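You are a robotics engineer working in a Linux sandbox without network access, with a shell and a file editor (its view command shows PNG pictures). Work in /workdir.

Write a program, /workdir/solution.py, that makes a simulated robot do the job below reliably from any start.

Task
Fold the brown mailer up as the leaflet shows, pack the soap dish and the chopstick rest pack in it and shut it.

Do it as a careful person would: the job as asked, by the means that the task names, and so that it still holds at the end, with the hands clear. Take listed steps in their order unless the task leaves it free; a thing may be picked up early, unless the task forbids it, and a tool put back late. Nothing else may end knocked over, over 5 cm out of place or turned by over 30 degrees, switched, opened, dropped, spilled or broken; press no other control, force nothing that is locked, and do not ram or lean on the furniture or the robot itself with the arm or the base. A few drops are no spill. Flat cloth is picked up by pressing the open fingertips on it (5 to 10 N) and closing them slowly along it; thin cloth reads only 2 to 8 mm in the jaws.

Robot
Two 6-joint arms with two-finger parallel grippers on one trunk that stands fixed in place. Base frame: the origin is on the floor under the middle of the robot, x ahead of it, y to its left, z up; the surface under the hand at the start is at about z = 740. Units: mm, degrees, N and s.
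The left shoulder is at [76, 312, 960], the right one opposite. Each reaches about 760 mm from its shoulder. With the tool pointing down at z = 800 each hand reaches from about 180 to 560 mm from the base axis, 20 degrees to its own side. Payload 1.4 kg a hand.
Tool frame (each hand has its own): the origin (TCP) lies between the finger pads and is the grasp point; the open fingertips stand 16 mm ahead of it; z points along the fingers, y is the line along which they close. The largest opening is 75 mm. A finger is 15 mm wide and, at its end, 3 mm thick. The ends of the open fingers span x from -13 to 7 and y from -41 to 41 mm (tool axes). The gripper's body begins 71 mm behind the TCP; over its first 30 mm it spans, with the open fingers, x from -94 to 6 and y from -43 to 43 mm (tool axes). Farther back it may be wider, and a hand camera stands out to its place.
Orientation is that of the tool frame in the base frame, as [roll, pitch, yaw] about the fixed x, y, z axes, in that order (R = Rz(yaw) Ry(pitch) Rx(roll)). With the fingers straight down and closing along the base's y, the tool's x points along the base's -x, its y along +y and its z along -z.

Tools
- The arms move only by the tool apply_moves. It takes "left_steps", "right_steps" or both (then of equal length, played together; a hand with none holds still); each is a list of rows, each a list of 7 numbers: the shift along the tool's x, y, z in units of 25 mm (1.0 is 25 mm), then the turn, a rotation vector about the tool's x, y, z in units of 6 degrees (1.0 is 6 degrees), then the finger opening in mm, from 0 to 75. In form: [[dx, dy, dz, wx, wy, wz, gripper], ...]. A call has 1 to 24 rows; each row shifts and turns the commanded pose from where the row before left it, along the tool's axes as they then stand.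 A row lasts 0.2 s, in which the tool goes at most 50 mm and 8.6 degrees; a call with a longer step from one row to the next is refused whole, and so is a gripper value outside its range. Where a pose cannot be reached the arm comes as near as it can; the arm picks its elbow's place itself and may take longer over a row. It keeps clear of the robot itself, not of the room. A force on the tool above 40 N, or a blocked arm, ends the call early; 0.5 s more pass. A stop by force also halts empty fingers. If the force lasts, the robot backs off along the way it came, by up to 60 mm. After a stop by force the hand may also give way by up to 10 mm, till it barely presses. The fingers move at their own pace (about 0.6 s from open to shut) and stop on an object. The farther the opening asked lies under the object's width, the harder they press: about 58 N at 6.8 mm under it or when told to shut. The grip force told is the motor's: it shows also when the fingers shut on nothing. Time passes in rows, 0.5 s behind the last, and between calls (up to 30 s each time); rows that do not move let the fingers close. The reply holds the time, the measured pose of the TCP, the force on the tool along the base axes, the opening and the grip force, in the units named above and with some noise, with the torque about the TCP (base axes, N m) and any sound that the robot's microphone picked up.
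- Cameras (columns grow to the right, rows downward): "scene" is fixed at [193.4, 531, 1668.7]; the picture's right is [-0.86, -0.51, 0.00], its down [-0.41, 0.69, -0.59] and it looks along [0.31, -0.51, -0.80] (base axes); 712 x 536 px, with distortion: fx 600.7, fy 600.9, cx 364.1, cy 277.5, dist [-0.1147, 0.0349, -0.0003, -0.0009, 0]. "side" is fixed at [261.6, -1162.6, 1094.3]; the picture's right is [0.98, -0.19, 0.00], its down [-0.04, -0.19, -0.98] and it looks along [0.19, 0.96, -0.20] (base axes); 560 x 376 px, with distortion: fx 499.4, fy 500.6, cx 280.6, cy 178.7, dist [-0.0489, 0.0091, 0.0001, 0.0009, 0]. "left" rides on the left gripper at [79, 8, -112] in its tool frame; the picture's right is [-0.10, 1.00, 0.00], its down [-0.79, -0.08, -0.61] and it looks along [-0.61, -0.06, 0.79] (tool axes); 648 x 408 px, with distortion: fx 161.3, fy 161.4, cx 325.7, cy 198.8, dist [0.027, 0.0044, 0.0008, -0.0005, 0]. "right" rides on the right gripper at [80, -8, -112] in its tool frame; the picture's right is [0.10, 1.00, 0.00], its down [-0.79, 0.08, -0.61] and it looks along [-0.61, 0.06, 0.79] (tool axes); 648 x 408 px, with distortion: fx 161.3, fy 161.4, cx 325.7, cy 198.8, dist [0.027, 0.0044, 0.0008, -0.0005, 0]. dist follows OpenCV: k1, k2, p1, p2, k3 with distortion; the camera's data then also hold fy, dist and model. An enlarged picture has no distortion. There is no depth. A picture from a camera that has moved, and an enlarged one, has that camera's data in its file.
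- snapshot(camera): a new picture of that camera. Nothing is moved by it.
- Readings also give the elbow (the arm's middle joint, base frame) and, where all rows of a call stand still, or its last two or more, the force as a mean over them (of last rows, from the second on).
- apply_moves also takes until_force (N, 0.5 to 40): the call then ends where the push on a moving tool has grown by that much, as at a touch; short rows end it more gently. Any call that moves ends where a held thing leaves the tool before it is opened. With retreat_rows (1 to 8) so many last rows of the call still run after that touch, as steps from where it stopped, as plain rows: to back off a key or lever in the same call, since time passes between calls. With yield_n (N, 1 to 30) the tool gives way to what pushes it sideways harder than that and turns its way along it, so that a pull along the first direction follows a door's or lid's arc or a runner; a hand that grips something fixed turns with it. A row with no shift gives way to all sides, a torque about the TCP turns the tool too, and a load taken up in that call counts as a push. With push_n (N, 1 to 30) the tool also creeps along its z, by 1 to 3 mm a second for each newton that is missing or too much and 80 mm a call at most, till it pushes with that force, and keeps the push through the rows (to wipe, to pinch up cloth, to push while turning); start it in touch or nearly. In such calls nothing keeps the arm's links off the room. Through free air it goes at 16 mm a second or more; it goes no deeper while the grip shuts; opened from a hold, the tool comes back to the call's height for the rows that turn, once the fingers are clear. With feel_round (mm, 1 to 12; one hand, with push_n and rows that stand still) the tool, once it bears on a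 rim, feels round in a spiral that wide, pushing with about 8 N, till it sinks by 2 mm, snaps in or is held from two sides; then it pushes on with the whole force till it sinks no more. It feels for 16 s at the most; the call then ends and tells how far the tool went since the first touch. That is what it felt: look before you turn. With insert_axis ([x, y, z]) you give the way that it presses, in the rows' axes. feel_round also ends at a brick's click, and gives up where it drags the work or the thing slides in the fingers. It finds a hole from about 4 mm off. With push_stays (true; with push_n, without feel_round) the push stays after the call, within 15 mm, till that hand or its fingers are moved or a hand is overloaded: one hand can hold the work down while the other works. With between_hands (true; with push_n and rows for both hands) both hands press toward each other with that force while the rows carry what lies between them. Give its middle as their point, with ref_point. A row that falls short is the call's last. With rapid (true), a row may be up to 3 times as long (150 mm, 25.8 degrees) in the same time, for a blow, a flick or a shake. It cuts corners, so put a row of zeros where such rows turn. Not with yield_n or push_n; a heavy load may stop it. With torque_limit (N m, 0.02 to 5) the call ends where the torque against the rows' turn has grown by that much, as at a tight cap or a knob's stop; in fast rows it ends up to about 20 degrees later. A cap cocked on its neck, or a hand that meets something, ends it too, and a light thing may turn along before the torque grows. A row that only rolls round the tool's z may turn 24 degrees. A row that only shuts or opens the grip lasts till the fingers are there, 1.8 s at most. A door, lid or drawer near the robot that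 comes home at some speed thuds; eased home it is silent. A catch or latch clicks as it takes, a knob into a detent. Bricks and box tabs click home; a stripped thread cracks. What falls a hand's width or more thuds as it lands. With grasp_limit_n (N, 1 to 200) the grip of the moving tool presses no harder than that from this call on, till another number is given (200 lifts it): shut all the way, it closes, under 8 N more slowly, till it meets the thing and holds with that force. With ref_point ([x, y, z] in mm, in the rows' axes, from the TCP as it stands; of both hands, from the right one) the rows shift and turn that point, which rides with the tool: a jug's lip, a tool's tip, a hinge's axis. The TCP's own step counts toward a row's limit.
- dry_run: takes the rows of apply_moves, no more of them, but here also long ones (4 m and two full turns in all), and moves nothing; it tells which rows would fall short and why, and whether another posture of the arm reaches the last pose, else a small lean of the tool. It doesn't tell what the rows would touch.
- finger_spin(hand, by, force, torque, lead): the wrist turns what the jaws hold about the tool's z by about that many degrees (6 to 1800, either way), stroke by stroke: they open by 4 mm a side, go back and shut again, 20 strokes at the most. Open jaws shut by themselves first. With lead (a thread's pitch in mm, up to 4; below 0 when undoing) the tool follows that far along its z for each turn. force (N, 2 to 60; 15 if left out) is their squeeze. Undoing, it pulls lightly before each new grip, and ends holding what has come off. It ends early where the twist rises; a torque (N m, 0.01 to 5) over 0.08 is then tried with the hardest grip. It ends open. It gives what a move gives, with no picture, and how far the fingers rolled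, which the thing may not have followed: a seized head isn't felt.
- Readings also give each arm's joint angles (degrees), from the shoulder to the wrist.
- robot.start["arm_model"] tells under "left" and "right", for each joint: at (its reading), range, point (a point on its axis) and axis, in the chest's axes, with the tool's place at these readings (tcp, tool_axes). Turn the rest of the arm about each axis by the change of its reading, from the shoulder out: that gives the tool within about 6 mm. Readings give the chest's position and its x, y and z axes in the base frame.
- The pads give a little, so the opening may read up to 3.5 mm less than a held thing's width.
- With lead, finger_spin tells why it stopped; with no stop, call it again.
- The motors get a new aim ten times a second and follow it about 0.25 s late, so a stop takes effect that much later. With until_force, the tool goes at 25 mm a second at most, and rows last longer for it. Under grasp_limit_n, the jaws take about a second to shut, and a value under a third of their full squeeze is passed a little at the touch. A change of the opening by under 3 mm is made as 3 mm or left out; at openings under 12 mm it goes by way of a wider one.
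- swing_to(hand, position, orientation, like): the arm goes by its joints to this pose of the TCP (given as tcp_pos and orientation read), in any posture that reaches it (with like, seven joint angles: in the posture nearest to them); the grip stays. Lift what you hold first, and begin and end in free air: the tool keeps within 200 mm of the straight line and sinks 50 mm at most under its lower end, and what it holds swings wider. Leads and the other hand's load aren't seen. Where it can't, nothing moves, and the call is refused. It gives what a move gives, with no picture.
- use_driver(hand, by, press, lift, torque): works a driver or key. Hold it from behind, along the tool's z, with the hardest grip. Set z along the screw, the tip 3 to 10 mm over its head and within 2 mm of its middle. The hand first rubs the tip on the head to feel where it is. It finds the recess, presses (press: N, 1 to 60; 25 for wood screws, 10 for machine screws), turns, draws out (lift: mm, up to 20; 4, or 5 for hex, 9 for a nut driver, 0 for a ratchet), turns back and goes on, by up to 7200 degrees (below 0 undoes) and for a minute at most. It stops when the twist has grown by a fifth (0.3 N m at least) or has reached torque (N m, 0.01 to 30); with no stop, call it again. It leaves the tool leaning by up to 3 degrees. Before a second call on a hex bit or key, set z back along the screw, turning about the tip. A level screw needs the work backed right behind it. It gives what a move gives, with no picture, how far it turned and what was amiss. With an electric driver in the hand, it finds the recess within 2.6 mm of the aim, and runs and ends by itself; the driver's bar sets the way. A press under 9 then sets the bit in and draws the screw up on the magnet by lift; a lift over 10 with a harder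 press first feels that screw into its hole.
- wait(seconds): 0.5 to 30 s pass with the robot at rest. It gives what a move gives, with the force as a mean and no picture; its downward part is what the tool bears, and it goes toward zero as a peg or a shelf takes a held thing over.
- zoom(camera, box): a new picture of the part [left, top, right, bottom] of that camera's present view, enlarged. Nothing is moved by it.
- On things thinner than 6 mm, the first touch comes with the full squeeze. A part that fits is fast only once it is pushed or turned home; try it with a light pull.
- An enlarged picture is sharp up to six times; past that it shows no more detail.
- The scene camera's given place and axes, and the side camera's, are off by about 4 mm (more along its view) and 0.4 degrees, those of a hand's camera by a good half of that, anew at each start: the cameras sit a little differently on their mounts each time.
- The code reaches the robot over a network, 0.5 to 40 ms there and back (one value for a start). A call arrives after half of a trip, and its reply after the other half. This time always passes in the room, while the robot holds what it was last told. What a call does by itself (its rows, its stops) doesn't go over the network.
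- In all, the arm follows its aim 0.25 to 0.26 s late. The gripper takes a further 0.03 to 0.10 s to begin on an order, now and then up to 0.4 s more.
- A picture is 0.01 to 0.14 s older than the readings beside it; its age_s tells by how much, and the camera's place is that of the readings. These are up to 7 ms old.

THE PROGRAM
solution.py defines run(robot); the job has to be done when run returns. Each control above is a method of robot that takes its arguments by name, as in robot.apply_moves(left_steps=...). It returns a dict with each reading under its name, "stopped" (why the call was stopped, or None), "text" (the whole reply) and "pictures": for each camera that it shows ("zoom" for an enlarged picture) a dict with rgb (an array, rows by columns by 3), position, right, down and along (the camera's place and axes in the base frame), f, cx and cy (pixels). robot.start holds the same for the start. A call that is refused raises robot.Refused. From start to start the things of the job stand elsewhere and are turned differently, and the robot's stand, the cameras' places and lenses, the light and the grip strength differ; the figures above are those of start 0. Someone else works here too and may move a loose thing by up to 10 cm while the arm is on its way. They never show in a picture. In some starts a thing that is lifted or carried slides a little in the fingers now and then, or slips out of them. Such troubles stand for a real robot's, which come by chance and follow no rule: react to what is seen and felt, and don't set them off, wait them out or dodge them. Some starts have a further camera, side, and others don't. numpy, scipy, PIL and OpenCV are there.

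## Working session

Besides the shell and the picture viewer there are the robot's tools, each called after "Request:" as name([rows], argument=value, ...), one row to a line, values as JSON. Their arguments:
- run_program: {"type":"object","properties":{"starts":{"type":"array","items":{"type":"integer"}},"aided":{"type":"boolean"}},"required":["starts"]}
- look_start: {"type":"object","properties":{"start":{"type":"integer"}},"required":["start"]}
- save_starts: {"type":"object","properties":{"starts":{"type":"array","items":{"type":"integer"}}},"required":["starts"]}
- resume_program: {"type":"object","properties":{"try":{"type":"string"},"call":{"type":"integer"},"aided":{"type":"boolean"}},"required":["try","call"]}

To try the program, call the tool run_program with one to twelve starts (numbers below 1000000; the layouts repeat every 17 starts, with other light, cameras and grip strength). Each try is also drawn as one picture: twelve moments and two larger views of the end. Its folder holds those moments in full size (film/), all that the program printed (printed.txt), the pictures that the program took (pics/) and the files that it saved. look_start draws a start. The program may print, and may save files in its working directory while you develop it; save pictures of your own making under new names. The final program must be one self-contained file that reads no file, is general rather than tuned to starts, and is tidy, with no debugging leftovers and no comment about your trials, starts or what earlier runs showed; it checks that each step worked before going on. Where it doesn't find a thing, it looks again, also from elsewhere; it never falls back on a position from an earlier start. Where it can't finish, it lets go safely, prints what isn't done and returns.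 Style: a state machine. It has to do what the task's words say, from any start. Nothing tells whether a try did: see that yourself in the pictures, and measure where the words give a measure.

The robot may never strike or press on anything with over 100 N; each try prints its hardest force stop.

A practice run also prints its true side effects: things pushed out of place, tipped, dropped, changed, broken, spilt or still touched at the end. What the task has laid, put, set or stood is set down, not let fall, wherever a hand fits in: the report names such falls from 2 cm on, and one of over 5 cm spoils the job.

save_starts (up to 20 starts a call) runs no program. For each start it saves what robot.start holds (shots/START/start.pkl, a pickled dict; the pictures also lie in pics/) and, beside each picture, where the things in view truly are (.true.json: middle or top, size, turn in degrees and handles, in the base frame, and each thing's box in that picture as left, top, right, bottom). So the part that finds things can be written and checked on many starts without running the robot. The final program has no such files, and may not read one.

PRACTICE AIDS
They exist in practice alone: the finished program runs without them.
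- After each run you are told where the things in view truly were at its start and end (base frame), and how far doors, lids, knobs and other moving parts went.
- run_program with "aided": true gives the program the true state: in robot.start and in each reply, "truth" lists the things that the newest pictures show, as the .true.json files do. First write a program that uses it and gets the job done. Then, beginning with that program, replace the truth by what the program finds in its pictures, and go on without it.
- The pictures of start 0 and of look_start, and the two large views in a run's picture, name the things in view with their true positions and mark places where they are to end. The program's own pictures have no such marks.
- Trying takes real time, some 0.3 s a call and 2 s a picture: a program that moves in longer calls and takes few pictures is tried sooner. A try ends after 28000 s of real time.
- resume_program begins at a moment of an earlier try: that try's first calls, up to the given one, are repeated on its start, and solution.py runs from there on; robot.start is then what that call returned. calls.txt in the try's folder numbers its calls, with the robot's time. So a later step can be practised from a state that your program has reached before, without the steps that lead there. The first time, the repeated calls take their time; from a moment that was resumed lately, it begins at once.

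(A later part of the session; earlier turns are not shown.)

```bash
cd /workdir && sed -n 251,470p src/job.py
```

```text
                self.rig.move({pusher: [Aim(low, 0)] * 6})
                for _ in range(6):
                    if "click" in self.rig.heard:
                        break
                    self.rig.move({pusher: [*[Aim(low, 13)] * 2, *[Aim(high, 13)] * 2, *[Aim(high, 0)] * 5,
                                            *[Aim(low, force=-14 * Z)] * 4, Aim(low)]}, 6)
            self.rig.move({pusher: [*[Aim(low, 26)] * 4, Aim(shifted(low, -85 * low[:3, 2]), pace=15)]}, FULL)

        tag, pusher, holder = self.side
        self.hold_and_push(holder, pusher, lambda: (self.pin_beside(holder, tag), self.roll(pusher, tag, True)), squeeze)
        return "seat_side" if self.side_stands() else "raise_side"

    def side_stands(self):
        """Look whether the rolled side wall stays up; once its tabs have clicked, its creases count as fast."""
        tag = self.side[0]
        if "click" in self.rig.heard:
            self.fast.update({name + tag: 90.0 for name in ("outer", "top", "inner", "front_ear", "back_ear")})
        self.look_at_side((90, 180), (50, 102))
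        return self.mailer.angles["outer" + tag] > 75

    def press_side(self, arm, tag, force, tilt):
        """A path on which closed fingers press on top of a double side wall."""
        def path(crease, lean, way):
            top = frame(crease.hand(tilt, lean, way), crease.at(90, 64, -5.5))
            return [Aim(shifted(top, -25 * top[:3, 2]), 0), Aim(shifted(top, 6 * Z)), *[Aim(top, force=-force * Z, pace=4)] * 6]

        return self.easiest(arm, path, Crease(self.mailer, "outer" + tag, -4), (10,))

    def seat_side(self):
        """Press the double wall down until its tabs are home."""
        tag, arm, other = self.side
        self.park(other)
        aims = self.approach(lambda: {arm: self.press_side(arm, tag, 25, 0)})[arm]
        top = self.rig.land(arm, aims[-1].pose, self.mailer.pose[:3, 0])
        self.rig.move({arm: [*[Aim(top, force=aims[-1].force)] * 12, Aim(top), aims[0]]})
        if not self.side_stands() or "outer" + tag not in self.fast:
            return "raise_side"
        self.locked, self.rig.heard = self.locked + tag, ""
        return "place_box"

    def pack(self):
        """Set the items down side by side in the mailer, clear of where the wings and the tuck flap go."""
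        def ways(arm, item):
            slot = self.mailer.pose @ frame(rot(Z, 90), (middle, 0, CARD))
            hold = frame(attitude(0, 24), (-4, 0, 5))
            for way in (0, 180):
                take, put = item @ frame(rot(Z, way)) @ hold, slot @ hold
                near = blend(take, put, max(0.0, 1 - 150 / np.linalg.norm((put - take)[:3, 3])))
                back = shifted(put, (58 - ITEMS[name][0][0] / 2) * slot[:3, 0])
                low = [] if np.allclose(near, take) else [shifted(take, 25 * Z), shifted(near, 25 * Z)]
                yield abs(yaw_of(take @ inv(put))) / 10, [take, *low, shifted(near, 85 * Z), shifted(put, 85 * Z), back]

        places = {name: inv(self.mailer.pose) @ self.locate(name) for name in ITEMS if name not in self.packed}
        for name in list(places):
            u, v, _ = apply(places[name], BLOCK * ITEMS[name][0]).T
            if np.abs(u).max() < 80 and abs(u.mean()) > 20 and -49 < v.min() and v.max() < 66:
                self.packed[name] = places.pop(name)
        if not places:
            return "place_box"
        name = min(places, key=lambda name: np.linalg.norm(places[name][:2, 3]))
        own, (other,) = places.pop(name), (*places.values(), *self.packed.values())
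        beside, inside = other[0, 3], panel_at(other[:2, 3]) == 0
        middle = -math.copysign(np.clip(66 - abs(beside), 33, 44), beside) if inside else math.copysign(33, own[0, 3])
        arm = self.transfer(name, ways)
        self.hover(arm, apply(self.mailer.pose, (88 * arm.side, -15, 120)))
        self.look()
        return "pack"

    def at_tuck(self, arm, lid, tuck, press=0.0, bend=0.0, close=0.0):
        """An aim that holds the tuck flap at these angles, pressing along the lid and with these moments on flap and lid."""
        fold, tilt = Crease(self.mailer.copy(lid=lid), "tuck", 15 * arm.side), np.clip(lid + tuck, 20, 79 - lid / 6)
        R = Crease(self.mailer, "back").hand(tilt, 24, -arm.side)
        force = (close - bend) / LID * fold.up - press * fold.out
        return Aim(frame(R, fold.at(tuck, 37)), 0, force, bend * fold.axis - np.cross(37 * fold.ray(tuck), force), 8)

    def pinch_tuck(self, arm, press):
        """A path on which the jaws take the tuck flap from above; its first two aims, reversed, let go again."""
        lid, tuck = self.mailer.angles["lid"], self.mailer.angles["tuck"]
        hold, bent = self.at_tuck(arm, lid, tuck).pose, max(tuck, 16 - lid)
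        return [Aim(shifted(hold, 36 * Crease(self.mailer, "tuck").ray(tuck)), 36), Aim(hold, 36, pace=10),
                *[self.at_tuck(arm, lid, bent)] * 5, self.at_tuck(arm, lid, bent, press, min(8 * (bent - tuck), 190))]

    def fold_wings(self):
        """Push each wing in until it nearly touches the lid, so that it stays square."""
        def sweep():
            def aim(angle, load):
                R = side.hand(-56, np.interp(angle, (30, 130), (8, 28)), -pusher.side)
                return Aim(frame(R, wing.at(angle, 38, np.interp(angle, (0, 60), (12, 5)))), 0, 3.5 * load * wing.ray(angle + 90), pace=12)

            side, wing, rest = Crease(self.mailer, "outer" + tag), Crease(self.mailer, name, 176), self.mailer.angles[name]
            first, last = aim(rest - 20, 0), aim(60, 0)
            return [Aim(shifted(first.pose, 40 * side.out), 0), first, *(aim(a, 1) for a in np.linspace(rest + 10, 167, 12)),
                    *[aim(167, 1)] * 12, aim(130, 0.5), aim(95, 0), last, Aim(shifted(last.pose, 50 * side.out + 25 * Z))]

        enough = 89 if self.mailer.angles["tuck"] < 42 else 97
        for tag, pusher, holder in (("R", self.right, self.left), ("L", self.left, self.right)) * 2:
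            name = "wing" + tag
            if self.mailer.angles[name] < enough:
                self.park(*self.arms)
                self.hold_and_push(holder, pusher, lambda: (self.pinch_tuck(holder, 7), sweep()))
                self.look({name: 92}, **{name: 15}, lid=5, tuck=5)
        return "fold_tuck" if min(self.mailer.angles["wing" + tag] for tag in "RL") > 84 else "fold_wings"

    def fold_tuck(self):
        """Bend the tuck flap over, and lead the lid past the upright."""
        def plan():
            lid, tuck = self.mailer.angles["lid"], self.mailer.angles["tuck"]
            leading = [self.at_tuck(arm, a, 82 - a, 2, 3.7 * (30 - a), min(8 * (a + 22), 190)) for a in range(-15, 31, 15)]
            free = self.at_tuck(arm, 5, 52)
            return {arm: [*self.pinch_tuck(arm, 4),
                          *(self.at_tuck(arm, *angles, 4, 190) for angles in np.linspace((lid, max(tuck + 15, 25 - lid)), (-24, 106), 10)),
                          *[self.at_tuck(arm, -24, 106, 4, 190)] * 5, *leading, free, *[Aim(free.pose, 36)] * 3,
                          Aim(shifted(free.pose, -45 * free.pose[:3, 2]), pace=15)]}

        if self.mailer.angles["tuck"] > 42 and self.mailer.angles["lid"] > -5:
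            return "shut_lid"
        arm = self.right
        self.park(self.left)
        self.rig.move(self.approach(plan))
        self.look(dict(lid=5, tuck=50), lid=10, tuck=10)
        return "fold_tuck"

    def astride_fold(self, lid, tuck, rest, gap=0.0, slack=0.0):
        """An aim with one fingertip on the tuck flap and one on the lid; gap and slack take them off these faces."""
        back, hinge, fold = Crease(self.mailer, "back"), Crease(self.mailer, "lid"), Crease(self.mailer.copy(lid=lid), "tuck")
        radius = np.interp(lid, (5, 46, 72, 80), (45, 36, 35, 26))
        near, far = fold.at(tuck, radius, 3 + gap), hinge.at(lid, LID - 35, 3)
        on_tuck = np.clip(4 * (tuck - rest["tuck"]), 0, 195) / radius * (gap == 0)
        lacking = min(7 * (lid - rest["lid"]), 180) - on_tuck * (radius + LID * cos(tuck))
        closing = fold.ray(tuck) / (LID * sin(tuck)) if slack else hinge.ray(lid + 90) / (LID - 35)
        R = back.hand(max(atan2((far - near)[2], (far - near) @ back.out), 20 - 0.3 * lid), 18, -1)
        width = min(np.linalg.norm(far - near) + slack, 75)
        return Aim(pad_at(R, near, width, back.out), width, on_tuck * fold.ray(tuck + 90) + lacking * closing, pace=6)

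    def shut_lid(self):
        """Draw the lid down by its tuck flap, squeeze the flap in between the jaws, and lead it down behind the front wall."""
        def plan():
            rest.update(self.mailer.angles)
            lid, tuck = rest["lid"], rest["tuck"]
            drawn = [*np.linspace((lid, tuck), (lid + 20, tuck + 22), 4), *np.linspace((lid + 24, tuck + 22), (68, tuck + 25), 4)]
            return {holder: self.press_side(holder, "L", 22, -32),
                    pusher: [*(self.astride_fold(lid, tuck, rest, gap, 14) for gap in (26, 8)),
                             *(self.astride_fold(a, t, rest, 0, 14) for a, t in drawn)]}

        holder, pusher, rest = self.left, self.right, {}
        if self.mailer.angles["lid"] > 66:
            return "press_lid"
        paths = self.approach(plan, 150)
        self.rig.move({arm: path[:2] for arm, path in paths.items()})
        self.rig.settle(*self.arms)
        self.rig.move({arm: path[2:] for arm, path in paths.items()})
        rest["lid"], tuck, lack = 32, rest["tuck"] + 30, 0
        for _ in range(3):
            angles = np.linspace(tuck, np.clip(tuck + lack, 122, 150), 8)
            self.rig.move({pusher: [self.astride_fold(46, angle, rest, 0, 14) for angle in angles]})
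            moved = self.look(dict(lid=52, tuck=110), dict(lid=60, tuck=85), *LID_STATES[2:], lid=6, tuck=7)
            tuck, lack = angles[-1], 114 - self.mailer.angles["tuck"]
            if moved > 20 or not 7 < lack < 25:
                break
        if lack <= 7:
            down = [self.astride_fold(a, t, rest) for a, t in (*np.linspace((46, tuck), (72, (tuck + 106) / 2), 6), (75, 98))]
            home = [self.astride_fold(a, t, rest, 1) for a, t in ((78, 82), (81, 45), (84, 10), (90, -8))]
            self.rig.move({pusher: [down[0], *down, *home, *[Aim(home[-1].pose, force=-7 * Z)] * 3]})
        free = shifted(pusher.aim.pose, 5 * Z)
        self.rig.move({pusher: [Aim(free), *[Aim(free, 75)] * 2, Aim(shifted(free, 125 * Z - 45 * self.mailer.pose[:3, 1]), pace=15)]})
        self.rig.move({holder: paths[holder][1::-1]})
        self.look(*LID_STATES, lid=6, tuck=5)
        return "fold_wings" if self.mailer.angles["lid"] < 20 else "fold_tuck"

    def press_lid(self):
        """Press the lid home if it still stands proud."""
        def press(crease, lean, way):
            hinge = Crease(self.mailer, "lid")
            above, home = (frame(crease.hand(0, lean, way), hinge.at(a, 90, 3)) for a in (self.mailer.angles["lid"] - 20, 91))
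            return [Aim(above, 0), *[Aim(home, force=-8 * Z, pace=6)] * 8, Aim(above)]

        self.park(*self.arms)
        self.look(*LID_STATES, lid=6, tuck=5)
        if self.mailer.angles["lid"] > 88:
            return None
        if self.mailer.angles["lid"] > 66:
            self.rig.move(self.approach(lambda: {self.right: self.easiest(self.right, press, Crease(self.mailer, "outerR"), (15,))}))
        return "fold_tuck"

    def recover(self):
        """Let go, find the mailer anew, and take the job up where it stands."""
        self.let_go()
        if self.mailer is None:
            return "survey"
        full = len(self.packed) == len(ITEMS)
        for _ in self.lookouts():
            with contextlib.suppress(Trouble):
                self.look({}, *LID_STATES * full)
                self.look(**dict.fromkeys(FOLDS, 15))
                break
        else:
            raise Trouble("the mailer is not to be seen")
        if self.mailer.angles["back"] < 45:
            return "clear_table"
        return "fold_tuck" if full and self.mailer.angles["lid"] > 12 else "place_box"


def run(robot):
    job, state, visits = Job(robot), "survey", collections.Counter()
    while state and visits[state] < (8 if state == "recover" else 20):
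        visits[state] += 1
        try:
            state = getattr(job, state)()
        except (Trouble, robot.Refused) as trouble:
            print(f"{state}: {trouble}")
            state = "recover"
    if state is None:
        print("The mailer is folded, packed and shut.")
        return
    with contextlib.suppress(Trouble, robot.Refused):
        job.let_go()
    steps = ("folding the mailer", "packing the items", "shutting the lid")
    print("Not done: " + ", ".join(steps[len(job.locked) // 2 + len(job.packed) // 2:]))
```

```bash
cd /workdir && cat src/fit.py src/model.py
```

```text
NAMES = list(PANELS)
RASTER_ORIGIN = vec(-240, -130)
FLAT = [15, 15, 0.01, 0.01, 0.01, 5]    # how far the pose of a mailer that lies on the table may be off


def make_raster():
    """The flat blank at 2 px a millimetre; each pixel holds its panel's number plus one."""
    raster = np.zeros((860, 960), np.uint8)
    shapes = [(PANELS[name][3], i + 1) for i, name in enumerate(NAMES)] + [(slot, 0) for slot in SLOTS]
    for outline, value in shapes:
        cv2.fillPoly(raster, [np.round((np.array(outline) - RASTER_ORIGIN) * 2).astype(np.int32)], value)
    return raster


RASTER = make_raster()


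def panel_at(uv):
    """Number of the panel at these places of the flat blank, or -1."""
    ij = np.round((np.nan_to_num(uv).clip(-999, 999) - RASTER_ORIGIN) * 2).astype(int)
    return RASTER[ij[..., 1].clip(0, RASTER.shape[0] - 1), ij[..., 0].clip(0, RASTER.shape[1] - 1)].astype(int) - 1


def make_rim():
    """Points along all outlines: panel, place, outward normal, and the panel beyond a crease (-1 at a cut)."""
    rows = []
    for i, name in enumerate(NAMES):
        for outline in [PANELS[name][3]] + (SLOTS if name == "floor" else []):
            corners = np.array(outline, float)
            for a, b in zip(corners, np.roll(corners, -1, 0)):
                count = int(np.linalg.norm(b - a) / 4 + 0.3)
                for s in (np.arange(count) + 0.5) / max(count, 1):
                    p, n = a + s * (b - a), unit([b[1] - a[1], a[0] - b[0]])
                    if panel_at(p + 1.2 * n) == i:
                        n = -n
                    rows.append([i, *p, *n, panel_at(p + 1.2 * n)])
    rows = np.array(rows)
    return rows[:, 0].astype(int), rows[:, 1:3], rows[:, 3:5], rows[:, 5].astype(int)


RIM_PANEL, RIM_AT, RIM_OUT, RIM_BEYOND = make_rim()


def carried_by(crease):
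    """Which panels move when this crease is folded."""
    def moves(name):
        return name is not None and (name == crease or moves(PANELS[name][0]))
    return np.array([moves(name) for name in NAMES])


CARRIED = {name: carried_by(name) for name in NAMES}


def hidden(points, own, frames, eye):
    """Which of the points lie behind another panel, seen from the eye."""
    out = np.zeros(len(points), bool)
    for i, T in enumerate(frames):
        back = inv(T)
        p, e = apply(back, points) - Z * CARD / 2, apply(back, eye) - Z * CARD / 2
        across = (p[:, 2] * e[2] < 0) & (own != i) & (np.abs(p[:, 2]) > 0.5)
        s = p[across, 2:] / (p[across, 2:] - e[2])
        out[across] |= panel_at((p[across] + s * (e - p[across]))[:, :2]) == i
    return out


def hand_hulls(grip):
    """Convex parts of a gripper in its tool frame."""
    def slab(x0, x1, y0, y1, z):
        return [(x, y, z) for x in (x0, x1) for y in (y0, y1)]

    parts = []
    for s in (1, -1):
        y = s * grip / 2
        levels = [slab(-6, 5, y, y + 3 * s, 16), slab(-13, 7, y, y + 7 * s, 0),
                  slab(-46, 7, y, y + 21 * s, -42), slab(-94, 7, y, y + 27 * s, -62), slab(-94, 7, y, y + 27 * s, -72)]
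        parts += [a + b for a, b in zip(levels, levels[1:])]
    parts.append(slab(-94, 7, -45, 45, -70) + slab(-94, 7, -45, 45, -96))
    ring = [(-44 + 33 * math.cos(a), 33 * math.sin(a)) for a in np.radians(np.arange(0, 360, 45))]
    parts.append([(x, y, z) for x, y in ring for z in (-96, -215)])
    return [np.array(part, float) for part in parts]


def sample(image, px):
    px = np.asarray(px, np.float32)
    return cv2.remap(image, px[..., 0], px[..., 1], cv2.INTER_LINEAR, borderMode=cv2.BORDER_REPLICATE)


def beyond(hull, z):
    """The part of a convex body that lies past this value of z."""
    near, far = hull[hull[:, 2] < z], hull[hull[:, 2] >= z]
    return np.vstack([far, *(a + (b - a) * (z - a[2]) / (b[2] - a[2]) for a in near for b in far)])


def silhouette(view, hulls, margin):
    """The pixels that these convex bodies take up in the view."""
    mask = np.zeros(view.rgb.shape[:2], np.uint8)
    for hull in hulls:
        local = beyond(apply(inv(view.pose), hull), 12)
        if len(local):
            n = local[:, :2] / local[:, 2:]
            scale = np.maximum(1, np.linalg.norm(n, axis=1, keepdims=True) / np.linalg.norm(view.c / view.f))
            px = view.distort(n / scale) * scale * view.f + view.c
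            cv2.fillConvexPoly(mask, cv2.convexHull(np.round(px).astype(np.int32)), 1)
    return cv2.dilate(mask, np.ones((2 * margin + 1,) * 2, np.uint8)) > 0


def cover(view, hulls, margin):
    view.covered |= silhouette(view, hulls, margin)


def in_sight(view, points, border=4):
    """Pixels of the points, and which of them lie in the picture and clear of the robot."""
    local = apply(inv(view.pose), points)
    px = view.pixels(local)
    ok = (local[:, 2] > 15) & np.all((px > border) & (px < view.size - 1 - border), 1)
    ok &= np.all(np.abs(local[:, :2] * view.f / np.maximum(local[:, 2:], 1) + view.c - px) < 200, 1)
    ij = px[ok].round().astype(int)
    ok[ok] = ~view.covered[ij[:, 1], ij[:, 0]]
    return px, ok


class Mailer:
    """Where the mailer lies and how far each crease is folded."""

    def __init__(self, pose, angles=None):
        self.pose = pose.copy()
        self.angles = {name: 0.0 for name in CREASES}
        self.angles.update(angles or {})

    def copy(self, **angles):
        """The mailer with other angles; a wall's top strip bends along with its inner wall."""
        tops = {"top" + name[-1]: angle for name, angle in angles.items() if name.startswith("inner")}
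        return Mailer(self.pose, {**self.angles, **tops, **angles})

    def frames(self):
        frames = panel_frames(self.angles)
        return np.array([self.pose @ frames[name] for name in NAMES])

    def point(self, name, u, v):
        """Where a point of a panel's outer face now lies."""
        return apply(self.frames()[NAMES.index(name)], (u, v, 0))

    def hulls(self):
        return [apply(T, [(u, v, z) for u, v in PANELS[name][3] for z in (0, CARD)])
                for name, T in zip(NAMES, self.frames())]

    def knee(self, tag):
        """How far a side's inner wall is folded from its outer wall."""
        return self.angles["top" + tag] + self.angles["inner" + tag]

    @property
    def yaw(self):
        return yaw_of(self.pose)


def facing_points(frames, panels, uv, eye):
    """Points on the faces that the panels turn to the eye, and how squarely the eye sees them."""
    T = frames[panels]
    side = np.einsum("ni,ni->n", T[:, :3, 2], eye - T[:, :3, 3]) - CARD / 2
    local = np.column_stack([uv, np.where(side > 0, CARD, 0.0)])
    points = np.einsum("nij,nj->ni", T[:, :3, :3], local) + T[:, :3, 3]
    return points, np.abs(side) / np.linalg.norm(points - eye, axis=1)


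GRID = np.stack(np.meshgrid(np.arange(-222.0, 225, 6), np.arange(-114.0, 283, 6)), -1).reshape(-1, 2)
GRID = GRID[np.all([panel_at(GRID + d) >= 0 for d in ((0, 0), (3, 0), (-3, 0), (0, 3), (0, -3))], 0)]
GRID_PANEL = panel_at(GRID)


def learn_card(view, mailer):
    """Take the card's colour from where the mailer should be, and rate each pixel by it."""
    smooth = cv2.GaussianBlur(view.rgb.astype(np.float32), (0, 0), 0.7)
    tint, light = chroma(smooth), smooth.mean(2)
    px, ok = in_sight(view, facing_points(mailer.frames(), GRID_PANEL, GRID, view.pose[:3, 3])[0])
    ij = px[ok].round().astype(int)
    tints, lights = tint[ij[:, 1], ij[:, 0]], light[ij[:, 1], ij[:, 0]]
    brown = (tints[:, 0] > 0.04) & (tints[:, 1] > 0.17) & (lights > 35)
    centre, level = vec(0.19, 0.3), 135.0
    if brown.sum() > 20:
        centre, level = np.median(tints[brown], 0), np.percentile(lights[brown], 75)
    d = tint - centre
    d = np.where(d > 0, d / 2, d)
    view.card = (np.exp(-(np.sum(d * d, -1) / 0.13 ** 2) ** 2) * np.clip(light / level * 8 - 1.2, 0, 1)).astype(np.float32)
    view.tone = (np.sqrt(smooth / level)).astype(np.float32)


def rim_in_view(view, frames, panels):
    """The panels' outline points that the view should show: numbers, places, pixels, normals and weights."""
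    eye = view.pose[:3, 3]
    points, square = facing_points(frames, RIM_PANEL, RIM_AT, eye)
    px, ok = in_sight(view, points)
    folded = np.einsum("ni,ni->n", frames[RIM_PANEL, :3, 2], frames[RIM_BEYOND, :3, 2]) < 0.7
    outside = np.einsum("ni,ni->n", frames[RIM_PANEL, :3, 2], eye - points) < 0
    ok &= panels[RIM_PANEL] & (square > 0.06) & ((RIM_BEYOND < 0) | (folded & outside))
    ok[ok] = ~hidden(points[ok], RIM_PANEL[ok], frames, eye)
    index = np.flatnonzero(ok)
    points, px, R, out = points[ok], px[ok], frames[RIM_PANEL[ok], :3, :2], RIM_OUT[ok]
    along = view.project(points + np.einsum("nij,nj->ni", R, out[:, ::-1] * (1, -1))) - px
    outward = view.project(points + np.einsum("nij,nj->ni", R, out)) - px
    length = np.linalg.norm(along, axis=1) + 1e-9
    normal = along[:, ::-1] * (1, -1) / length[:, None]
    normal *= np.sign(np.sum(normal * outward, 1))[:, None]
    return index, points, px, normal, np.minimum(1.0, length)


def edge_strength(view, px, normal, reach):
    """How much each place along the normals looks like the end of a card face."""
    steps = np.arange(-reach - 3, reach + 3.01, 0.5)
    line = px[:, None] + steps[None, :, None] * normal[:, None]
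    along = normal[:, None, ::-1] * (1, -1)
    tone = sum(sample(view.tone, line + s * along) for s in (-1.2, 0, 1.2)) / 3
    card = sample(view.card, line)
    free = sample((~view.covered).astype(np.float32), line)
    jump = np.linalg.norm(tone[:, 8:-4] - tone[:, 4:-8], axis=2)
    return steps[6:-6], jump, np.maximum(card[:, :-12], card[:, 2:-10]) * free[:, 12:] * free[:, :-12]


def match_edges(view, px, normal, reach):
    """Distance along each normal to the likeliest edge, and the trust in it."""
    steps, jump, inside = edge_strength(view, px, normal, reach)
    peak = (jump >= np.roll(jump, 1, 1)) & (jump > np.roll(jump, -1, 1))
    peak[:, [0, -1]] = False
    score = peak * inside * np.clip((jump - 0.025) / 0.08, 0, 1)
    best = np.argmax(score * np.exp(-0.5 * (steps / (0.7 * reach)) ** 2), 1).clip(1, len(steps) - 2)
    rows = np.arange(len(px))
    a, b, c = jump[rows, best - 1], jump[rows, best], jump[rows, best + 1]
    shift = np.clip(0.5 * (a - c) / np.minimum(a - 2 * b + c, -1e-6), -1, 1)
    return steps[best] + 0.5 * shift, score[rows, best]


def twist(centre, x):
    """A small motion: a shift, and a turn in degrees about the centre."""
    R = from_rotvec(x[3:])
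    return frame(R, centre - R @ centre + x[:3])


def fit_mailer(views, guess, slack, loose, reaches=(14, 14, 10, 10, 7, 5, 4, 3, 3), panels=CARRIED["floor"]):
    """Fit the mailer's pose, its loose creases and the cameras' poses to the edges in the views.

    slack holds how far the pose may be off (mm and degrees), loose the same for each crease, and
    view.doubt the covariance of each camera's pose. Returns the mailer; the views are corrected in place.
    """
    creases = list(loose)
    first = 6 + len(creases)
    n = first + 6 * len(views)
    prior = np.zeros((n, n))
    prior[:first, :first] = np.diag(1 / np.r_[slack, [loose[c] for c in creases]] ** 2)
    for k, view in enumerate(views):
        prior[first + 6 * k:first + 6 * k + 6, first + 6 * k:first + 6 * k + 6] = np.linalg.inv(view.doubt)
    x = np.zeros(n)
    for k, view in enumerate(views):
        x[first + 6 * k:first + 6 * k + 6] = view.offset
    mailer = guess.copy()
    for reach in reaches:
        frames = mailer.frames()
        H, g = prior.copy(), -prior @ x
        found, sought = np.zeros(len(NAMES)), np.zeros(len(NAMES))
        for k, view in enumerate(views):
            index, points, px, normal, share = rim_in_view(view, frames, panels)
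            if len(index) == 0:
                continue
            gap, trust = match_edges(view, px, normal, reach)
            slope = np.stack([np.sum((view.project(points + 0.1 * d) - px) * normal, 1) * 10 for d in (X, Y, Z)], 1)
            J = np.zeros((len(index), n))
            J[:, :3], J[:, 3:6] = slope, np.radians(np.cross(points - mailer.pose[:3, 3], slope))
            for j, name in enumerate(creases):
                T = frames[NAMES.index(name)]
                arm = points - apply(T, vec(*PANELS[name][1], CARD / 2))
                swing = np.radians(np.cross(T[:3, :3] @ PANELS[name][2], arm))
                J[:, 6 + j] = np.sum(swing * slope, 1) * CARRIED[name][RIM_PANEL[index]]
            c = first + 6 * k
            J[:, c:c + 3], J[:, c + 3:c + 6] = -slope, -np.radians(np.cross(points - view.pivot, slope))
            noise = 0.7 + 0.3 * reach
            weight = share * trust / (1 + (gap / (0.25 * reach)) ** 2) / noise ** 2
            weight *= np.where(RIM_BEYOND[index] < 0, 1.0, 0.3)
            H += J.T @ (J * weight[:, None])
            g += J.T @ (weight * gap)
            good = share * (trust > 0.3) * (np.abs(gap) < 1.5)
            found += np.bincount(RIM_PANEL[index], good, len(NAMES))
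            sought += np.bincount(RIM_PANEL[index], share, len(NAMES))
        x += np.linalg.solve(H, g)
        mailer = Mailer(twist(guess.pose[:3, 3], x[:6]) @ guess.pose, guess.angles)
        for j, name in enumerate(creases):
            mailer.angles[name] += x[6 + j]
        for k, view in enumerate(views):
            view.offset = x[first + 6 * k:first + 6 * k + 6].copy()
            view.pose = twist(view.pivot, view.offset) @ view.given
    mailer.offsets = {view.name: view.offset for view in views}
    mailer.found, mailer.sought = dict(zip(NAMES, found)), dict(zip(NAMES, sought))
    mailer.quality, mailer.support = found.sum() / max(sought.sum(), 1.0), found.sum() - 0.5 * sought.sum()
    return mailer


def edge_support(view, mailer, panels):
    """How well the edges in the view bear out the outlines of these panels."""
    index, _, px, normal, share = rim_in_view(view, mailer.frames(), panels)
    if len(index) == 0:
        return 0.0
    gap, trust = match_edges(view, px, normal, 5)
    return float(np.sum(share * (trust * np.exp(-0.5 * (gap / 2.5) ** 2) - 0.3)))


def filling(view, mailer):
    """By how many square centimetres card outweighs table within the mailer's silhouette."""
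    inside = silhouette(view, mailer.hulls(), 0) & ~view.covered
    scale = np.linalg.norm((mailer.pose - view.pose)[:3, 3]) / view.f[0] / 10
    return np.sum(view.card[inside] - is_table(view.rgb[inside])) * scale ** 2


def track(views, guess, unsure, fast):
    """Fit the mailer near a guess; unsure tells for some creases by how many degrees the guess may be off."""
    def known(pending):
        return ~np.any([CARRIED[name] for name in pending] + [~CARRIED["floor"]], 0)

    pending = [name for name in CREASES if name in unsure and name not in fast]
    for view in views:
        learn_card(view, guess)
    mailer = fit_mailer(views, guess, FLAT, {}, (24, 18, 14, 10, 7, 5, 3), known(pending))
    while pending:
        name = pending.pop(0)
        panels = CARRIED[name] & known(pending)
        changes = np.arange(-2.5 * unsure[name], 2.51 * unsure[name], 1.5 if name.startswith(("inner", "back")) else 2.5)
        options = [mailer.copy(**{name: guess.angles[name] + change}) for change in changes]
        scores = [sum(edge_support(view, option, panels) for view in views) for option in options]
        mailer = options[int(np.argmax(scores - (changes / unsure[name]) ** 2))]
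    loose = {name: 4.0 if name in unsure else 1.5 for name in FOLDS if name not in fast}
    mailer = fit_mailer(views, mailer, [5, 5, 0.3, 0.2, 0.2, 2], loose, (7, 5, 4, 3, 3))
    mailer.support += sum(filling(view, mailer) for view in views if view.name not in HANDS)
    return mailer


def mend(views, mailer, fast):
    """Seek widely for the panels whose outlines the views do not bear out, and keep what fits clearly better."""
    for doubt, as_one in ((8, False), (30, True), (40, False)):
        lost = [name for name in FOLDS if name not in fast and mailer.found[name] < 0.45 * mailer.sought[name] - 3]
        lost = [name for name in lost if not (as_one and PANELS[name][0] in lost)]
        if lost:
            other = track(views, mailer, dict.fromkeys(lost, doubt), fast)
            if other.support > mailer.support + 12 and sum(other.found.values()) > sum(mailer.found.values()) + 12:
                mailer = other
    return mailer


# The mailer, in its own frame: x along its length, y toward the lid, z up from the table.
CARD = 2.8
LID = 111.7


def mirrored(points):
    return [(-u, v) for u, v in reversed(points)]


def make_panels():
    """name -> (parent, a point on the crease, the crease's axis, outline on the flat blank)."""
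    def both(half):
        return half + mirrored(half)

    notch = [(10.4 * math.sin(a), -117.5 + 10.4 * math.cos(a)) for a in np.radians([15, 52, 90])]
    panels = {
        "floor": (None, (0, 0), X, both([(98.3, -57.5), (98.3, 57.5)])),
        "front": ("floor", (0, -57.5), -X, both(notch + [(95.2, -117.5), (95.2, -57.5)])),
        "back": ("floor", (0, 57.5), X, both([(95.2, 57.5), (95.2, 117.6)])),
        "lid": ("back", (0, 117.6), X, both([(87.4, 117.6), (87.4, 229.6)])),
        "tuck": ("lid", (0, 229.3), X, both([(82.7, 229.6), (82.7, 261.5), (81.0, 270.0), (76.2, 277.1),
                                             (69.1, 281.8), (60.7, 283.5)])),
    }
    ear = [(95.2, 61.1), (144.6, 61.1), (148.6, 65.0), (148.6, 99.8), (123.9, 113.8), (95.2, 116.0)]
    tab = [(223.3, 19.6), (226.3, 21.6), (226.3, 39.0), (223.3, 41.0)]
    sides = {
        "front_ear": ("front", 95.0, [(u, -v) for u, v in reversed(ear)]),
        "back_ear": ("back", 95.0, ear),
        "outer": ("floor", 98.3, [(98.3, -57.5), (103.5, -59.0), (158.6, -59.0),
                                  (158.6, 59.0), (103.5, 59.0), (98.3, 57.5)]),
        "top": ("outer", 158.3, [(158.6, -55.2), (165.0, -55.0), (165.0, 55.0), (158.6, 55.2)]),
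        "inner": ("top", 165.0, [(165.0, -55.0), (223.3, -51.8)] + [(u, -v) for u, v in reversed(tab)] + tab
                  + [(223.3, 51.8), (165.0, 55.0)]),
        "wing": ("lid", 87.0, [(87.4, 120.9), (95.7, 122.3), (104.3, 126.3), (113.0, 133.0), (120.7, 141.6),
                               (129.0, 153.3), (138.3, 167.3), (138.3, 205.2), (87.4, 223.0)]),
    }
    for sign, tag in ((1, "R"), (-1, "L")):
        for name, (parent, u, outline) in sides.items():
            panels[name + tag] = (parent + tag if parent in sides else parent, (sign * u, 0), -sign * Y,
                                  outline if sign > 0 else mirrored(outline))
    return panels


PANELS = make_panels()
CREASES = [name for name in PANELS if name != "floor"]
FOLDS = [name for name in CREASES if not name.startswith("top")]
SLOTS = [[(a * 89.6, b * 18.3), (a * 89.6, b * 42.3), (a * 94.2, b * 42.3), (a * 94.2, b * 18.3)][::a * b]
         for a in (1, -1) for b in (1, -1)]


def panel_frames(angles):
    """For each panel, the motion that takes it from the flat blank to its folded place."""
    frames = {"floor": np.eye(4)}
    for name in CREASES:
        parent, point, axis, _ = PANELS[name]
        frames[name] = frames[parent] @ about(vec(*point, CARD / 2), axis, angles.get(name, 0.0))
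    return frames


GREEN = vec(103, 121, 101)    # the table's colour


def chroma(rgb):
    log = np.log(rgb.astype(np.float32) + 6)
    return np.stack([log[..., 0] - log[..., 1], log[..., 1] - log[..., 2]], -1)


def balanced(rgb):
    """The picture without its colour cast and at the usual brightness, as judged by the table."""
    coarse = cv2.blur(rgb, (4, 4))[::4, ::4]
    tint = chroma(coarse)
    table = coarse[(tint[..., 0] < -0.04) & (tint[..., 1] > 0.04) & (coarse.mean(-1) > 30)]
    return np.clip(rgb * GREEN / np.median(table, 0), 0, 255).astype(np.uint8) if len(table) > 200 else rgb


class View:
    """A picture with its camera."""

    def __init__(self, picture):
        self.rgb = balanced(np.ascontiguousarray(picture["rgb"], np.uint8))
        axes = np.array([picture["right"], picture["down"], picture["along"]], float).T
        self.pose = frame(Rotation.from_matrix(axes).as_matrix(), picture["position"])
        self.f = vec(picture["f"], picture.get("fy", picture["f"]))
        self.c = vec(picture["cx"], picture["cy"])
        self.dist = np.array(picture.get("dist", np.zeros(5)), float)
        self.size = vec(self.rgb.shape[1], self.rgb.shape[0])
        self.covered = np.zeros(self.rgb.shape[:2], bool)
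        self.given, self.pivot, self.offset = self.pose.copy(), self.pose[:3, 3].copy(), np.zeros(6)
        self.doubt = np.diag(vec(4, 4, 4, 0.4, 0.4, 0.4) ** 2)

    def distort(self, n):
        k1, k2, p1, p2, k3 = self.dist
        x, y = n[..., 0], n[..., 1]
        r = x * x + y * y
        g = 1 + r * (k1 + r * (k2 + r * k3))
        return np.stack([x * g + 2 * p1 * x * y + p2 * (r + 2 * x * x),
                         y * g + p1 * (r + 2 * y * y) + 2 * p2 * x * y], -1)

    def pixels(self, local):
        """Pixels of points given in the camera's own frame."""
        return self.distort(local[..., :2] / np.maximum(local[..., 2:], 1.0)) * self.f + self.c

    def project(self, points):
        return self.pixels(apply(inv(self.pose), points))

    def rays(self, px):
        d = (np.asarray(px, float) - self.c) / self.f
        n = d.copy()
        for _ in range(25):
            n = n + 0.6 * (d - self.distort(n))
        return np.concatenate([n, np.ones_like(n[..., :1])], -1) @ self.pose[:3, :3].T

    def on_plane(self, px, z):
        r = self.rays(px)
        return self.pose[:3, 3] + r * ((z - self.pose[2, 3]) / r[..., 2:])
```

```bash
cd /workdir && cat t5.py t6.py trk.py q mk.py exp/dev.py; ls runs/078_start6/ | grep -v cp; ls runs/078_start6/pics | wc -l; ls -d runs/*/tracks.pkl; for d in runs/07*; do echo $d $(ls $d/pics 2>/dev/null | wc -l); done; nproc; df -h /workdir | tail -1
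```

```text
from trk import *
import sys
for run in sys.argv[1:]:
  run,*lim=run.split(':');lo,hi=map(int,lim[0].split('-')) if lim else (0,9999);good=[];other=[0]
  for n,views,m,(name,edge),P,t,_ in tracks(run,'finds'):
    if not lo<=n<=hi: continue
    FOUND.clear();Q=find_item(views(),name,m,*(edge if isinstance(edge,tuple) else (edge,edge+460)))
    e=None if Q is None or not t else np.r_[Q[:2,3]-t['centre'][:2],(yaw_of(Q)-t['yaw']+90)%180-90].round()
    q=sorted(float(f.split('/')[1]) for f in FOUND)[::-1]+[0,0]
    if e is None or np.abs(e).max()>20 or abs(e[2])>4 or q[0]<.8 or q[1]>.5: print(n,name[:4],e,*q[:2],end=' | ')
    else: good.append(q[0]);other.append(q[1])
  print(run,len(good),min(good),np.median(good),max(other))
from trk import *
import sys
ims=[];L=[]
for a in sys.argv[1:]:
  run,N=a.split(':')
  for n,views,m,(name,edge),P,t,_ in tracks(run,'finds'):
    if n!=int(N): continue
    V=views();raw=[v.rgb.copy() for v in V];FOUND.clear();Q=find_item(V,name,m,*(edge if isinstance(edge,tuple) else (edge,edge+460)))
    for v,r in zip(V,raw):
        c=v.project(np.array(t['centre'],float));loc=apply(inv(v.pose),t['centre'])
        if loc[2]<10 or not(0<c[0]<v.size[0] and 0<c[1]<v.size[1]): continue
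        h=int(np.clip(110*v.f[0]/loc[2],30,200))
        def crop(im): return cv2.resize(cv2.getRectSubPix(im,(2*h,2*h),tuple(map(float,c))),(170,170),interpolation=cv2.INTER_CUBIC)
        th=np.dstack([v.thing*60+125,v.thing*60+125,v.covered*255]).astype(np.uint8)
        ims+=[crop(r),crop(th)];L+=[f'{N}{v.name}','']
sheet(ims,8,labels=L)
"""offline access to recorded tracks"""
from tools import *
import io,os
exec(open('src/work.py').read());exec(open('src/job.py').read())
def undump(path):
    u=pickle.Unpickler(open(path,'rb'));u.persistent_load=lambda k:None if k=='robot' else globals()[k];return u.load()
def tracks(run,what='tracks'):
    d=glob.glob(f'runs/{run}*')[0];T=undump(d+f'/{what}.pkl');log=pickle.load(open(d+'/log.pkl','rb'))
    calls=[n for n,name,*_ in log if name in('zoom','snapshot')]
    fs=sorted(glob.glob(d+'/pics/*.png'),key=lambda f:int(f.split('/')[-1].split('_')[0]))[-len(calls):];F=dict(zip(calls,fs))
    for n,pre,guess,unsure,f,A,box in T:
        def views(n=n,pre=pre):
            out=[]
            for k,p in enumerate(pre):
                v=object.__new__(View);v.__dict__.update(copy.deepcopy(p));v.file=F[n-len(pre)+1+k];v.rgb=balanced(np.ascontiguousarray(cv2.imread(v.file)[...,::-1]))
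                v.covered=np.unpackbits(v.mask)[:v.rgb[...,0].size].reshape(v.rgb.shape[:2])>0;out.append(v)
            return out
        yield n,views,guess,unsure,f,A,box
#!/usr/bin/env python3
"""terse: q [run]"""
import sys,glob,re
ds=sorted(glob.glob('runs/*'));k=sys.argv[1] if len(sys.argv)>1 else ds[-1][5:8]
for d in sorted(glob.glob(f'runs/{k}*')):
    out=[];state='';cnt=0;shown=False;A={}
    for l in open(d+'/out.txt').read().split('\n'):
        l=re.sub(r' +',' ',l).replace('[ ','[').strip();A.update(re.findall(r'(\w+)=(-?\d+)',l))
        if l.startswith('=='):
            if cnt>4: out.append(f'({state} x{cnt})')
            state=l[2:];cnt=0;shown=False;continue
        cnt+=l.startswith('[')
        big=[b for b,x,y in re.findall(r'(\w+:(-?\d+)/(-?\d+))',l) if abs(int(x)-int(y))>(9 if b[0]!='k' else 14)]
        if re.search(r'TROUBLE|EXC|None|! \d+ (?!heard: click)|tilt|\] (soap|chop)',l) or big:
            if big: l=l.split(' ')[0]+' '+' '.join(big)
            out.append((f'<{state}> ' if not shown else '')+l[:120]);shown=True
    if len(out)>14: out=out[:11]+['...']+out[-2:]
    print('##',d[5:],'END',state,*[f'{k}={A.get(k)}' for k in('lid','topR','topL')]);print(' | '.join(out))
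import sys,base64,glob,zlib
s=''.join(open(f'src/{n}.py').read() for n in ('base','model','fit','rig','find','work','job'))+open('exp/dev.py').read()+open(f'exp/{sys.argv[1]}.py').read()
if len(sys.argv)>2:
    f=glob.glob(f'runs/{sys.argv[2]}*/cp{sys.argv[3]}.pkl')[0]
    s+=f"\nSTATE={base64.b64encode(zlib.compress(open(f,'rb').read()))!r}\nSTATE_N={sys.argv[-1]}\n"
import os;s+=f"FROM,UNTIL={os.environ.get('FROM')!r},{os.environ.get('UNTIL')!r}\n"
s+=f"TRACE={ {k.split(':')[0]:int(k.split(':')[1]) for k in os.environ.get('TRACE','').split(',') if k} }\n"
s+=f"STEPS={os.environ.get('STEPS',90)}\n"
compile(s,'s','exec');open('solution.py','w').write(s)


import time, pickle, os, traceback, builtins, base64, zlib
np.set_printoptions(suppress=True,precision=1,linewidth=200)
OUT=[]
def print(*a,**k): OUT.append(' '.join(map(str,a)))
class Counter:
    def __init__(s,robot,n=0): s._r=robot; s.n=n; s.start=robot.start; s.Refused=robot.Refused; s.truth={}; s.log=[]; s.t=0
    def __getattr__(s,name):
        f=getattr(s._r,name)
        def call(**kw):
            s.n+=1
            r=f(**kw)
            s.t=r.get('time',s.t)
            if name=='apply_moves': s.truth={}
            for t in r.get('truth') or []: s.truth[t['name']]=t
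            s.log.append((s.n,name,kw,{k:v for k,v in r.items() if k!='pictures'}))
            for line in r['text'].split('\n'):
                if name=='apply_moves' and not line.startswith(('left_','right_','chest','time','stops so','left joints','right joints')): print('   !',s.n,line.replace('; the commanded pose is now the measured one','').replace(' (the readings are from after the stop)','')[:130])
            return r
        return call
SHORT={'front wall':'front','back wall':'back','lid':'lid','tuck flap':'tuck'}
for a,b in (('right','R'),('left','L')):
    for c,d in (('front ear','front_ear'),('back ear','back_ear'),('outer wall','outer'),('wall top','top'),('inner wall','inner'),('lid wing','wing')): SHORT[a+' '+c]=d+b
def true_angles(robot): return {SHORT[k[13:]]:t['now'] for k,t in sorted(robot.truth.items()) if 'now' in t}
def nm(k): return k.replace('front_ear','fe').replace('back_ear','be')
LAST={}
def tr(robot):
    m=robot.truth.get('brown mailer');A=true_angles(robot)
    s=(f"box {m['centre'][0]:.0f},{m['centre'][1]:.0f},{m['yaw']:.0f}"+(f" tilt{m['tilt']} " if m['tilt'] else ' ') if m else '')+' '.join(f"{nm(k)}={a:.0f}" for k,a in A.items() if abs(a-LAST.get(k,0))>1.5)
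    LAST.update({k:a for k,a in A.items() if abs(a-LAST.get(k,0))>1.5});return s
def s1(rig,a,tag=''):
    print(f'[{rig.robot.n}] {tag}',f"{a.hand[0]} e{a.tip[:3,3]-a.aim.pose[:3,3]} F{a.force.round()} w{a.width:.0f}",tr(rig.robot))
def peek(job,tag='',arms=(),p=None,size=90,cams=None):
    if 'DRY' in globals(): return
    p=job.mailer.pose[:3,3]+40*Z if p is None else p
    for c in cams or list(job.rig.fixed)[-1:]: job.rig.view(c,p+size*np.vstack([np.eye(3),-np.eye(3)])) if c not in HANDS else job.rig.view(c)
    for a in arms: s1(job.rig,a,tag)
    if not arms: print(f'[{job.rig.robot.n}] {tag}',tr(job.rig.robot))
class Pk(pickle.Pickler):
    def persistent_id(s,o): return 'robot' if isinstance(o,Counter) else o.__name__ if isinstance(o,type) and globals().get(o.__name__) is o and o is not Rotation else None
def dump(o,path):
    with open(path,'wb') as f: Pk(f).dump(o)
def undump(data,robot=None):
    import io
    u=pickle.Unpickler(io.BytesIO(data));u.persistent_load=lambda k:robot if k=='robot' else globals()[k];return u.load()
def checkpoint(job,state=None):
    if 'DRY' in globals(): return
    for v in job.rig.fixed.values(): v.rgb=v.covered=None
    dump((job,state,LAST),f'cp{job.rig.robot.n}.pkl');print(f'=={state} {job.rig.robot.n}')
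def restore(robot):
    job,state,last=undump(zlib.decompress(base64.b64decode(STATE)),robot);LAST.update(last);robot.n=STATE_N;[a.__dict__.setdefault("limits",a.kin.range) for a in job.arms];state={"turn_box":"place_box"}.get(state,state);job.packed=job.__dict__.get("packed") or {};job.packed=dict.fromkeys(ITEMS,np.eye(4)) if job.packed is True else job.packed;[a.__dict__.setdefault("obstacles",facing_points(job.mailer.frames(),GRID_PANEL,GRID,Z*2000)[0]) for a in job.arms];return job,state
_look,_track=Worker.look,track
QS=[]
def track(views,guess,unsure,fast):
    for v in views: v.mask=np.packbits(v.covered)
    pre=[{k:(x.copy() if hasattr(x,'copy') else x) for k,x in v.__dict__.items() if k not in('rgb','covered','card','tone','thing','free')} for v in views]
    f=_track(views,guess,unsure,fast);r=ROBOT[0];QS.append(f'{f.quality:.2f}'[1:])
    TRACKS.append((r.n,pre,guess,unsure,f,true_angles(r),r.truth.get('brown mailer')))
    return f
BAD=['']
def look(s,*o,**unsure):
    QS.clear();out=_look(s,*o,**unsure);f=s.mailer;r=ROBOT[0];A=true_angles(r);m=r.truth.get('brown mailer')
    bad=[f'{nm(k)}:{f.angles[k]:.0f}/{a:.0f}' for k,a in A.items() if not k.startswith(('top','inner')) and abs(f.angles[k]-a)>4]
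    bad+=[f'knee{t}:{x:.0f}/{y:.0f}' for t in 'RL' if 'top'+t in A and 'inner'+t in A for x,y in [(f.knee(t),A['top'+t]+A['inner'+t])] if abs(x-y)>6]
    if m and (np.linalg.norm(f.pose[:2,3]-m['centre'][:2])>8 or abs(wrap(f.yaw-m['yaw']))>2): bad.append(f'pose{f.pose[:2,3]}{f.yaw:.0f}')
    t=tr(r) if A else f'{f.pose[:2,3].round()} {f.yaw:.0f} '+' '.join(f'{nm(k)}={f.angles[k]:.0f}' for k in unsure)
    key=[b.split(':')[0][:4] for b in bad]
    if unsure or (bad and key!=BAD[0]) or f.quality<.6 or '=' in t: print(f'[{r.n}] q{"".join(QS)}',t,'BAD '+' '.join(bad) if bad else '')
    BAD[0]=key
    return out
Worker.look=look
ROBOT=[];TRACKS=[]
def play(job,state,until=None):
    last=None;visits=collections.Counter()
    for _ in range(STEPS):
        if state!=last: checkpoint(job,state)
        if state in (None,until) or visits[state]>=(4 if state=='recover' else 12): break
        visits[state]+=1
        try: last,state=state,getattr(job,state)()
        except (Trouble,job.rig.robot.Refused) as e:
            print('TROUBLE',job.rig.robot.n,str(e)[:70],*[f'{f.name}:{f.lineno}' for f in traceback.extract_tb(e.__traceback__)][1:3]);last,state=state,'recover'
    else: checkpoint(job,state)
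def run(robot):
    robot=Counter(robot);ROBOT.append(robot);t=time.time()
    try: main(robot)
    except Exception as e: print('EXC',repr(e)[:150],[(f.name,f.lineno) for f in traceback.extract_tb(e.__traceback__)][2:])
    pickle.dump(robot.log,open('log.pkl','wb'));dump(TRACKS,'tracks.pkl');dump(FINDS,'finds.pkl')
    open('out.txt','w').write('\n'.join(OUT)+'\n'); builtins.print('real',round(time.time()-t),OUT[-1][:100])
_send=Rig.send
def send(s,rows,squeeze):
    n=min([TRACE[f.name] for f in traceback.extract_stack() if f.name in TRACE]+[99])
    if n==99 or any(f.name in('approach','settle','park') for f in traceback.extract_stack()): return _send(s,rows,squeeze)
    for i in range(0,max(map(len,rows.values())),n):
        k=_send(s,{h:r[i:i+n] for h,r in rows.items()},squeeze)
        for c in s.fixed: s.robot.zoom(camera=c,box=[100,60,500,360] if c=='side' else [150,100,560,420])
        t=tr(s.robot);a=s.arms[list(rows)[-1]]
        if '=' in t or 'tilt' in t: print(f' {s.robot.n}',f"e{(a.tip[:3,3]-s.trace_aims[a.hand][min(i+n,len(s.trace_aims[a.hand]))-1].pose[:3,3]).round().astype(int)}{a.force.round() if np.linalg.norm(a.force)>9 else ''}w{a.width:.0f}".replace('.',''),t.split(' ',2)[-1])
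        if k: return i+k
_row=Arm.row;ROWAIMS={}
def row(s,aim): ROWAIMS.setdefault(s.hand,[]).append(aim);return _row(s,aim)
def send2(s,rows,squeeze):
    s.trace_aims=dict(ROWAIMS);ROWAIMS.clear();return send(s,rows,squeeze)
Arm.row=row;Rig.send=send2
_find_item=find_item;FINDS=[]
def find_item(views,name,mailer,*edge):
    for v in views: v.mask=np.packbits(v.covered)
    pre=[{k:(x.copy() if hasattr(x,'copy') else x) for k,x in v.__dict__.items() if k not in('rgb','covered','card','tone','thing','free')} for v in views]
    FOUND.clear();P=_find_item(views,name,mailer,*edge);r=ROBOT[0];t=r.truth.get(name);FINDS.append((r.n,pre,mailer,(name,edge),P,t,None))
    e=None if P is None or not t else np.r_[P[:2,3]-t['centre'][:2],(yaw_of(P)-t['yaw']+90)%180-90].round()
    if P is None or (e is not None and np.abs(e).max()>20): print(f'[{r.n}]',name[:4],e,*FOUND)
    return P
calls.txt
film
film.png
finds.pkl
log.pkl
out.txt
pics
printed.txt
solution.py
tracks.pkl
700
runs/030_start12/tracks.pkl
runs/031_start12/tracks.pkl
runs/032_start12/tracks.pkl
runs/033_start12/tracks.pkl
runs/034_start12/tracks.pkl
runs/035_start12/tracks.pkl
runs/036_start12/tracks.pkl
runs/037_start0/tracks.pkl
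runs/037_start15/tracks.pkl
runs/037_start3/tracks.pkl
runs/037_start7/tracks.pkl
runs/038_start12/tracks.pkl
runs/039_start12/tracks.pkl
runs/040_start12/tracks.pkl
runs/041_start12/tracks.pkl
runs/042_start12/tracks.pkl
runs/043_start12/tracks.pkl
runs/044_start12/tracks.pkl
runs/045_start12/tracks.pkl
runs/046_start12/tracks.pkl
runs/047_start12/tracks.pkl
runs/048_start12/tracks.pkl
runs/049_start12/tracks.pkl
runs/050_start12/tracks.pkl
runs/051_start12/tracks.pkl
runs/052_start12/tracks.pkl
runs/053_start12/tracks.pkl
runs/054_start12/tracks.pkl
runs/055_start12/tracks.pkl
runs/056_start12/tracks.pkl
runs/057_start12/tracks.pkl
runs/058_start12/tracks.pkl
runs/059_start12/tracks.pkl
runs/060_start12/tracks.pkl
runs/061_start3/tracks.pkl
runs/062_start0/tracks.pkl
runs/064_start0/tracks.pkl
runs/065_start0/tracks.pkl
runs/066_start15/tracks.pkl
runs/068_start14/tracks.pkl
runs/070_start14/tracks.pkl
runs/071_start14/tracks.pkl
runs/072_start14/tracks.pkl
runs/073_start3/tracks.pkl
runs/074_start7/tracks.pkl
runs/075_start7/tracks.pkl
runs/076_start7/tracks.pkl
runs/077_start7/tracks.pkl
runs/078_start11/tracks.pkl
runs/078_start13/tracks.pkl
runs/078_start16/tracks.pkl
runs/078_start6/tracks.pkl
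runs/078_start7/tracks.pkl
runs/078_start9/tracks.pkl
runs/070_start14 0
runs/071_start14 0
runs/072_start14 0
runs/073_start1 0
runs/073_start10 0
runs/073_start3 0
runs/073_start4 0
runs/073_start6 0
runs/073_start7 0
runs/074_start7 0
runs/075_start7 0
runs/076_start7 0
runs/077_start7 0
runs/078_start11 752
runs/078_start13 800
runs/078_start16 848
runs/078_start6 700
runs/078_start7 752
runs/078_start9 778
2
/dev/vda        252G  3.1G   79G   4% /
```

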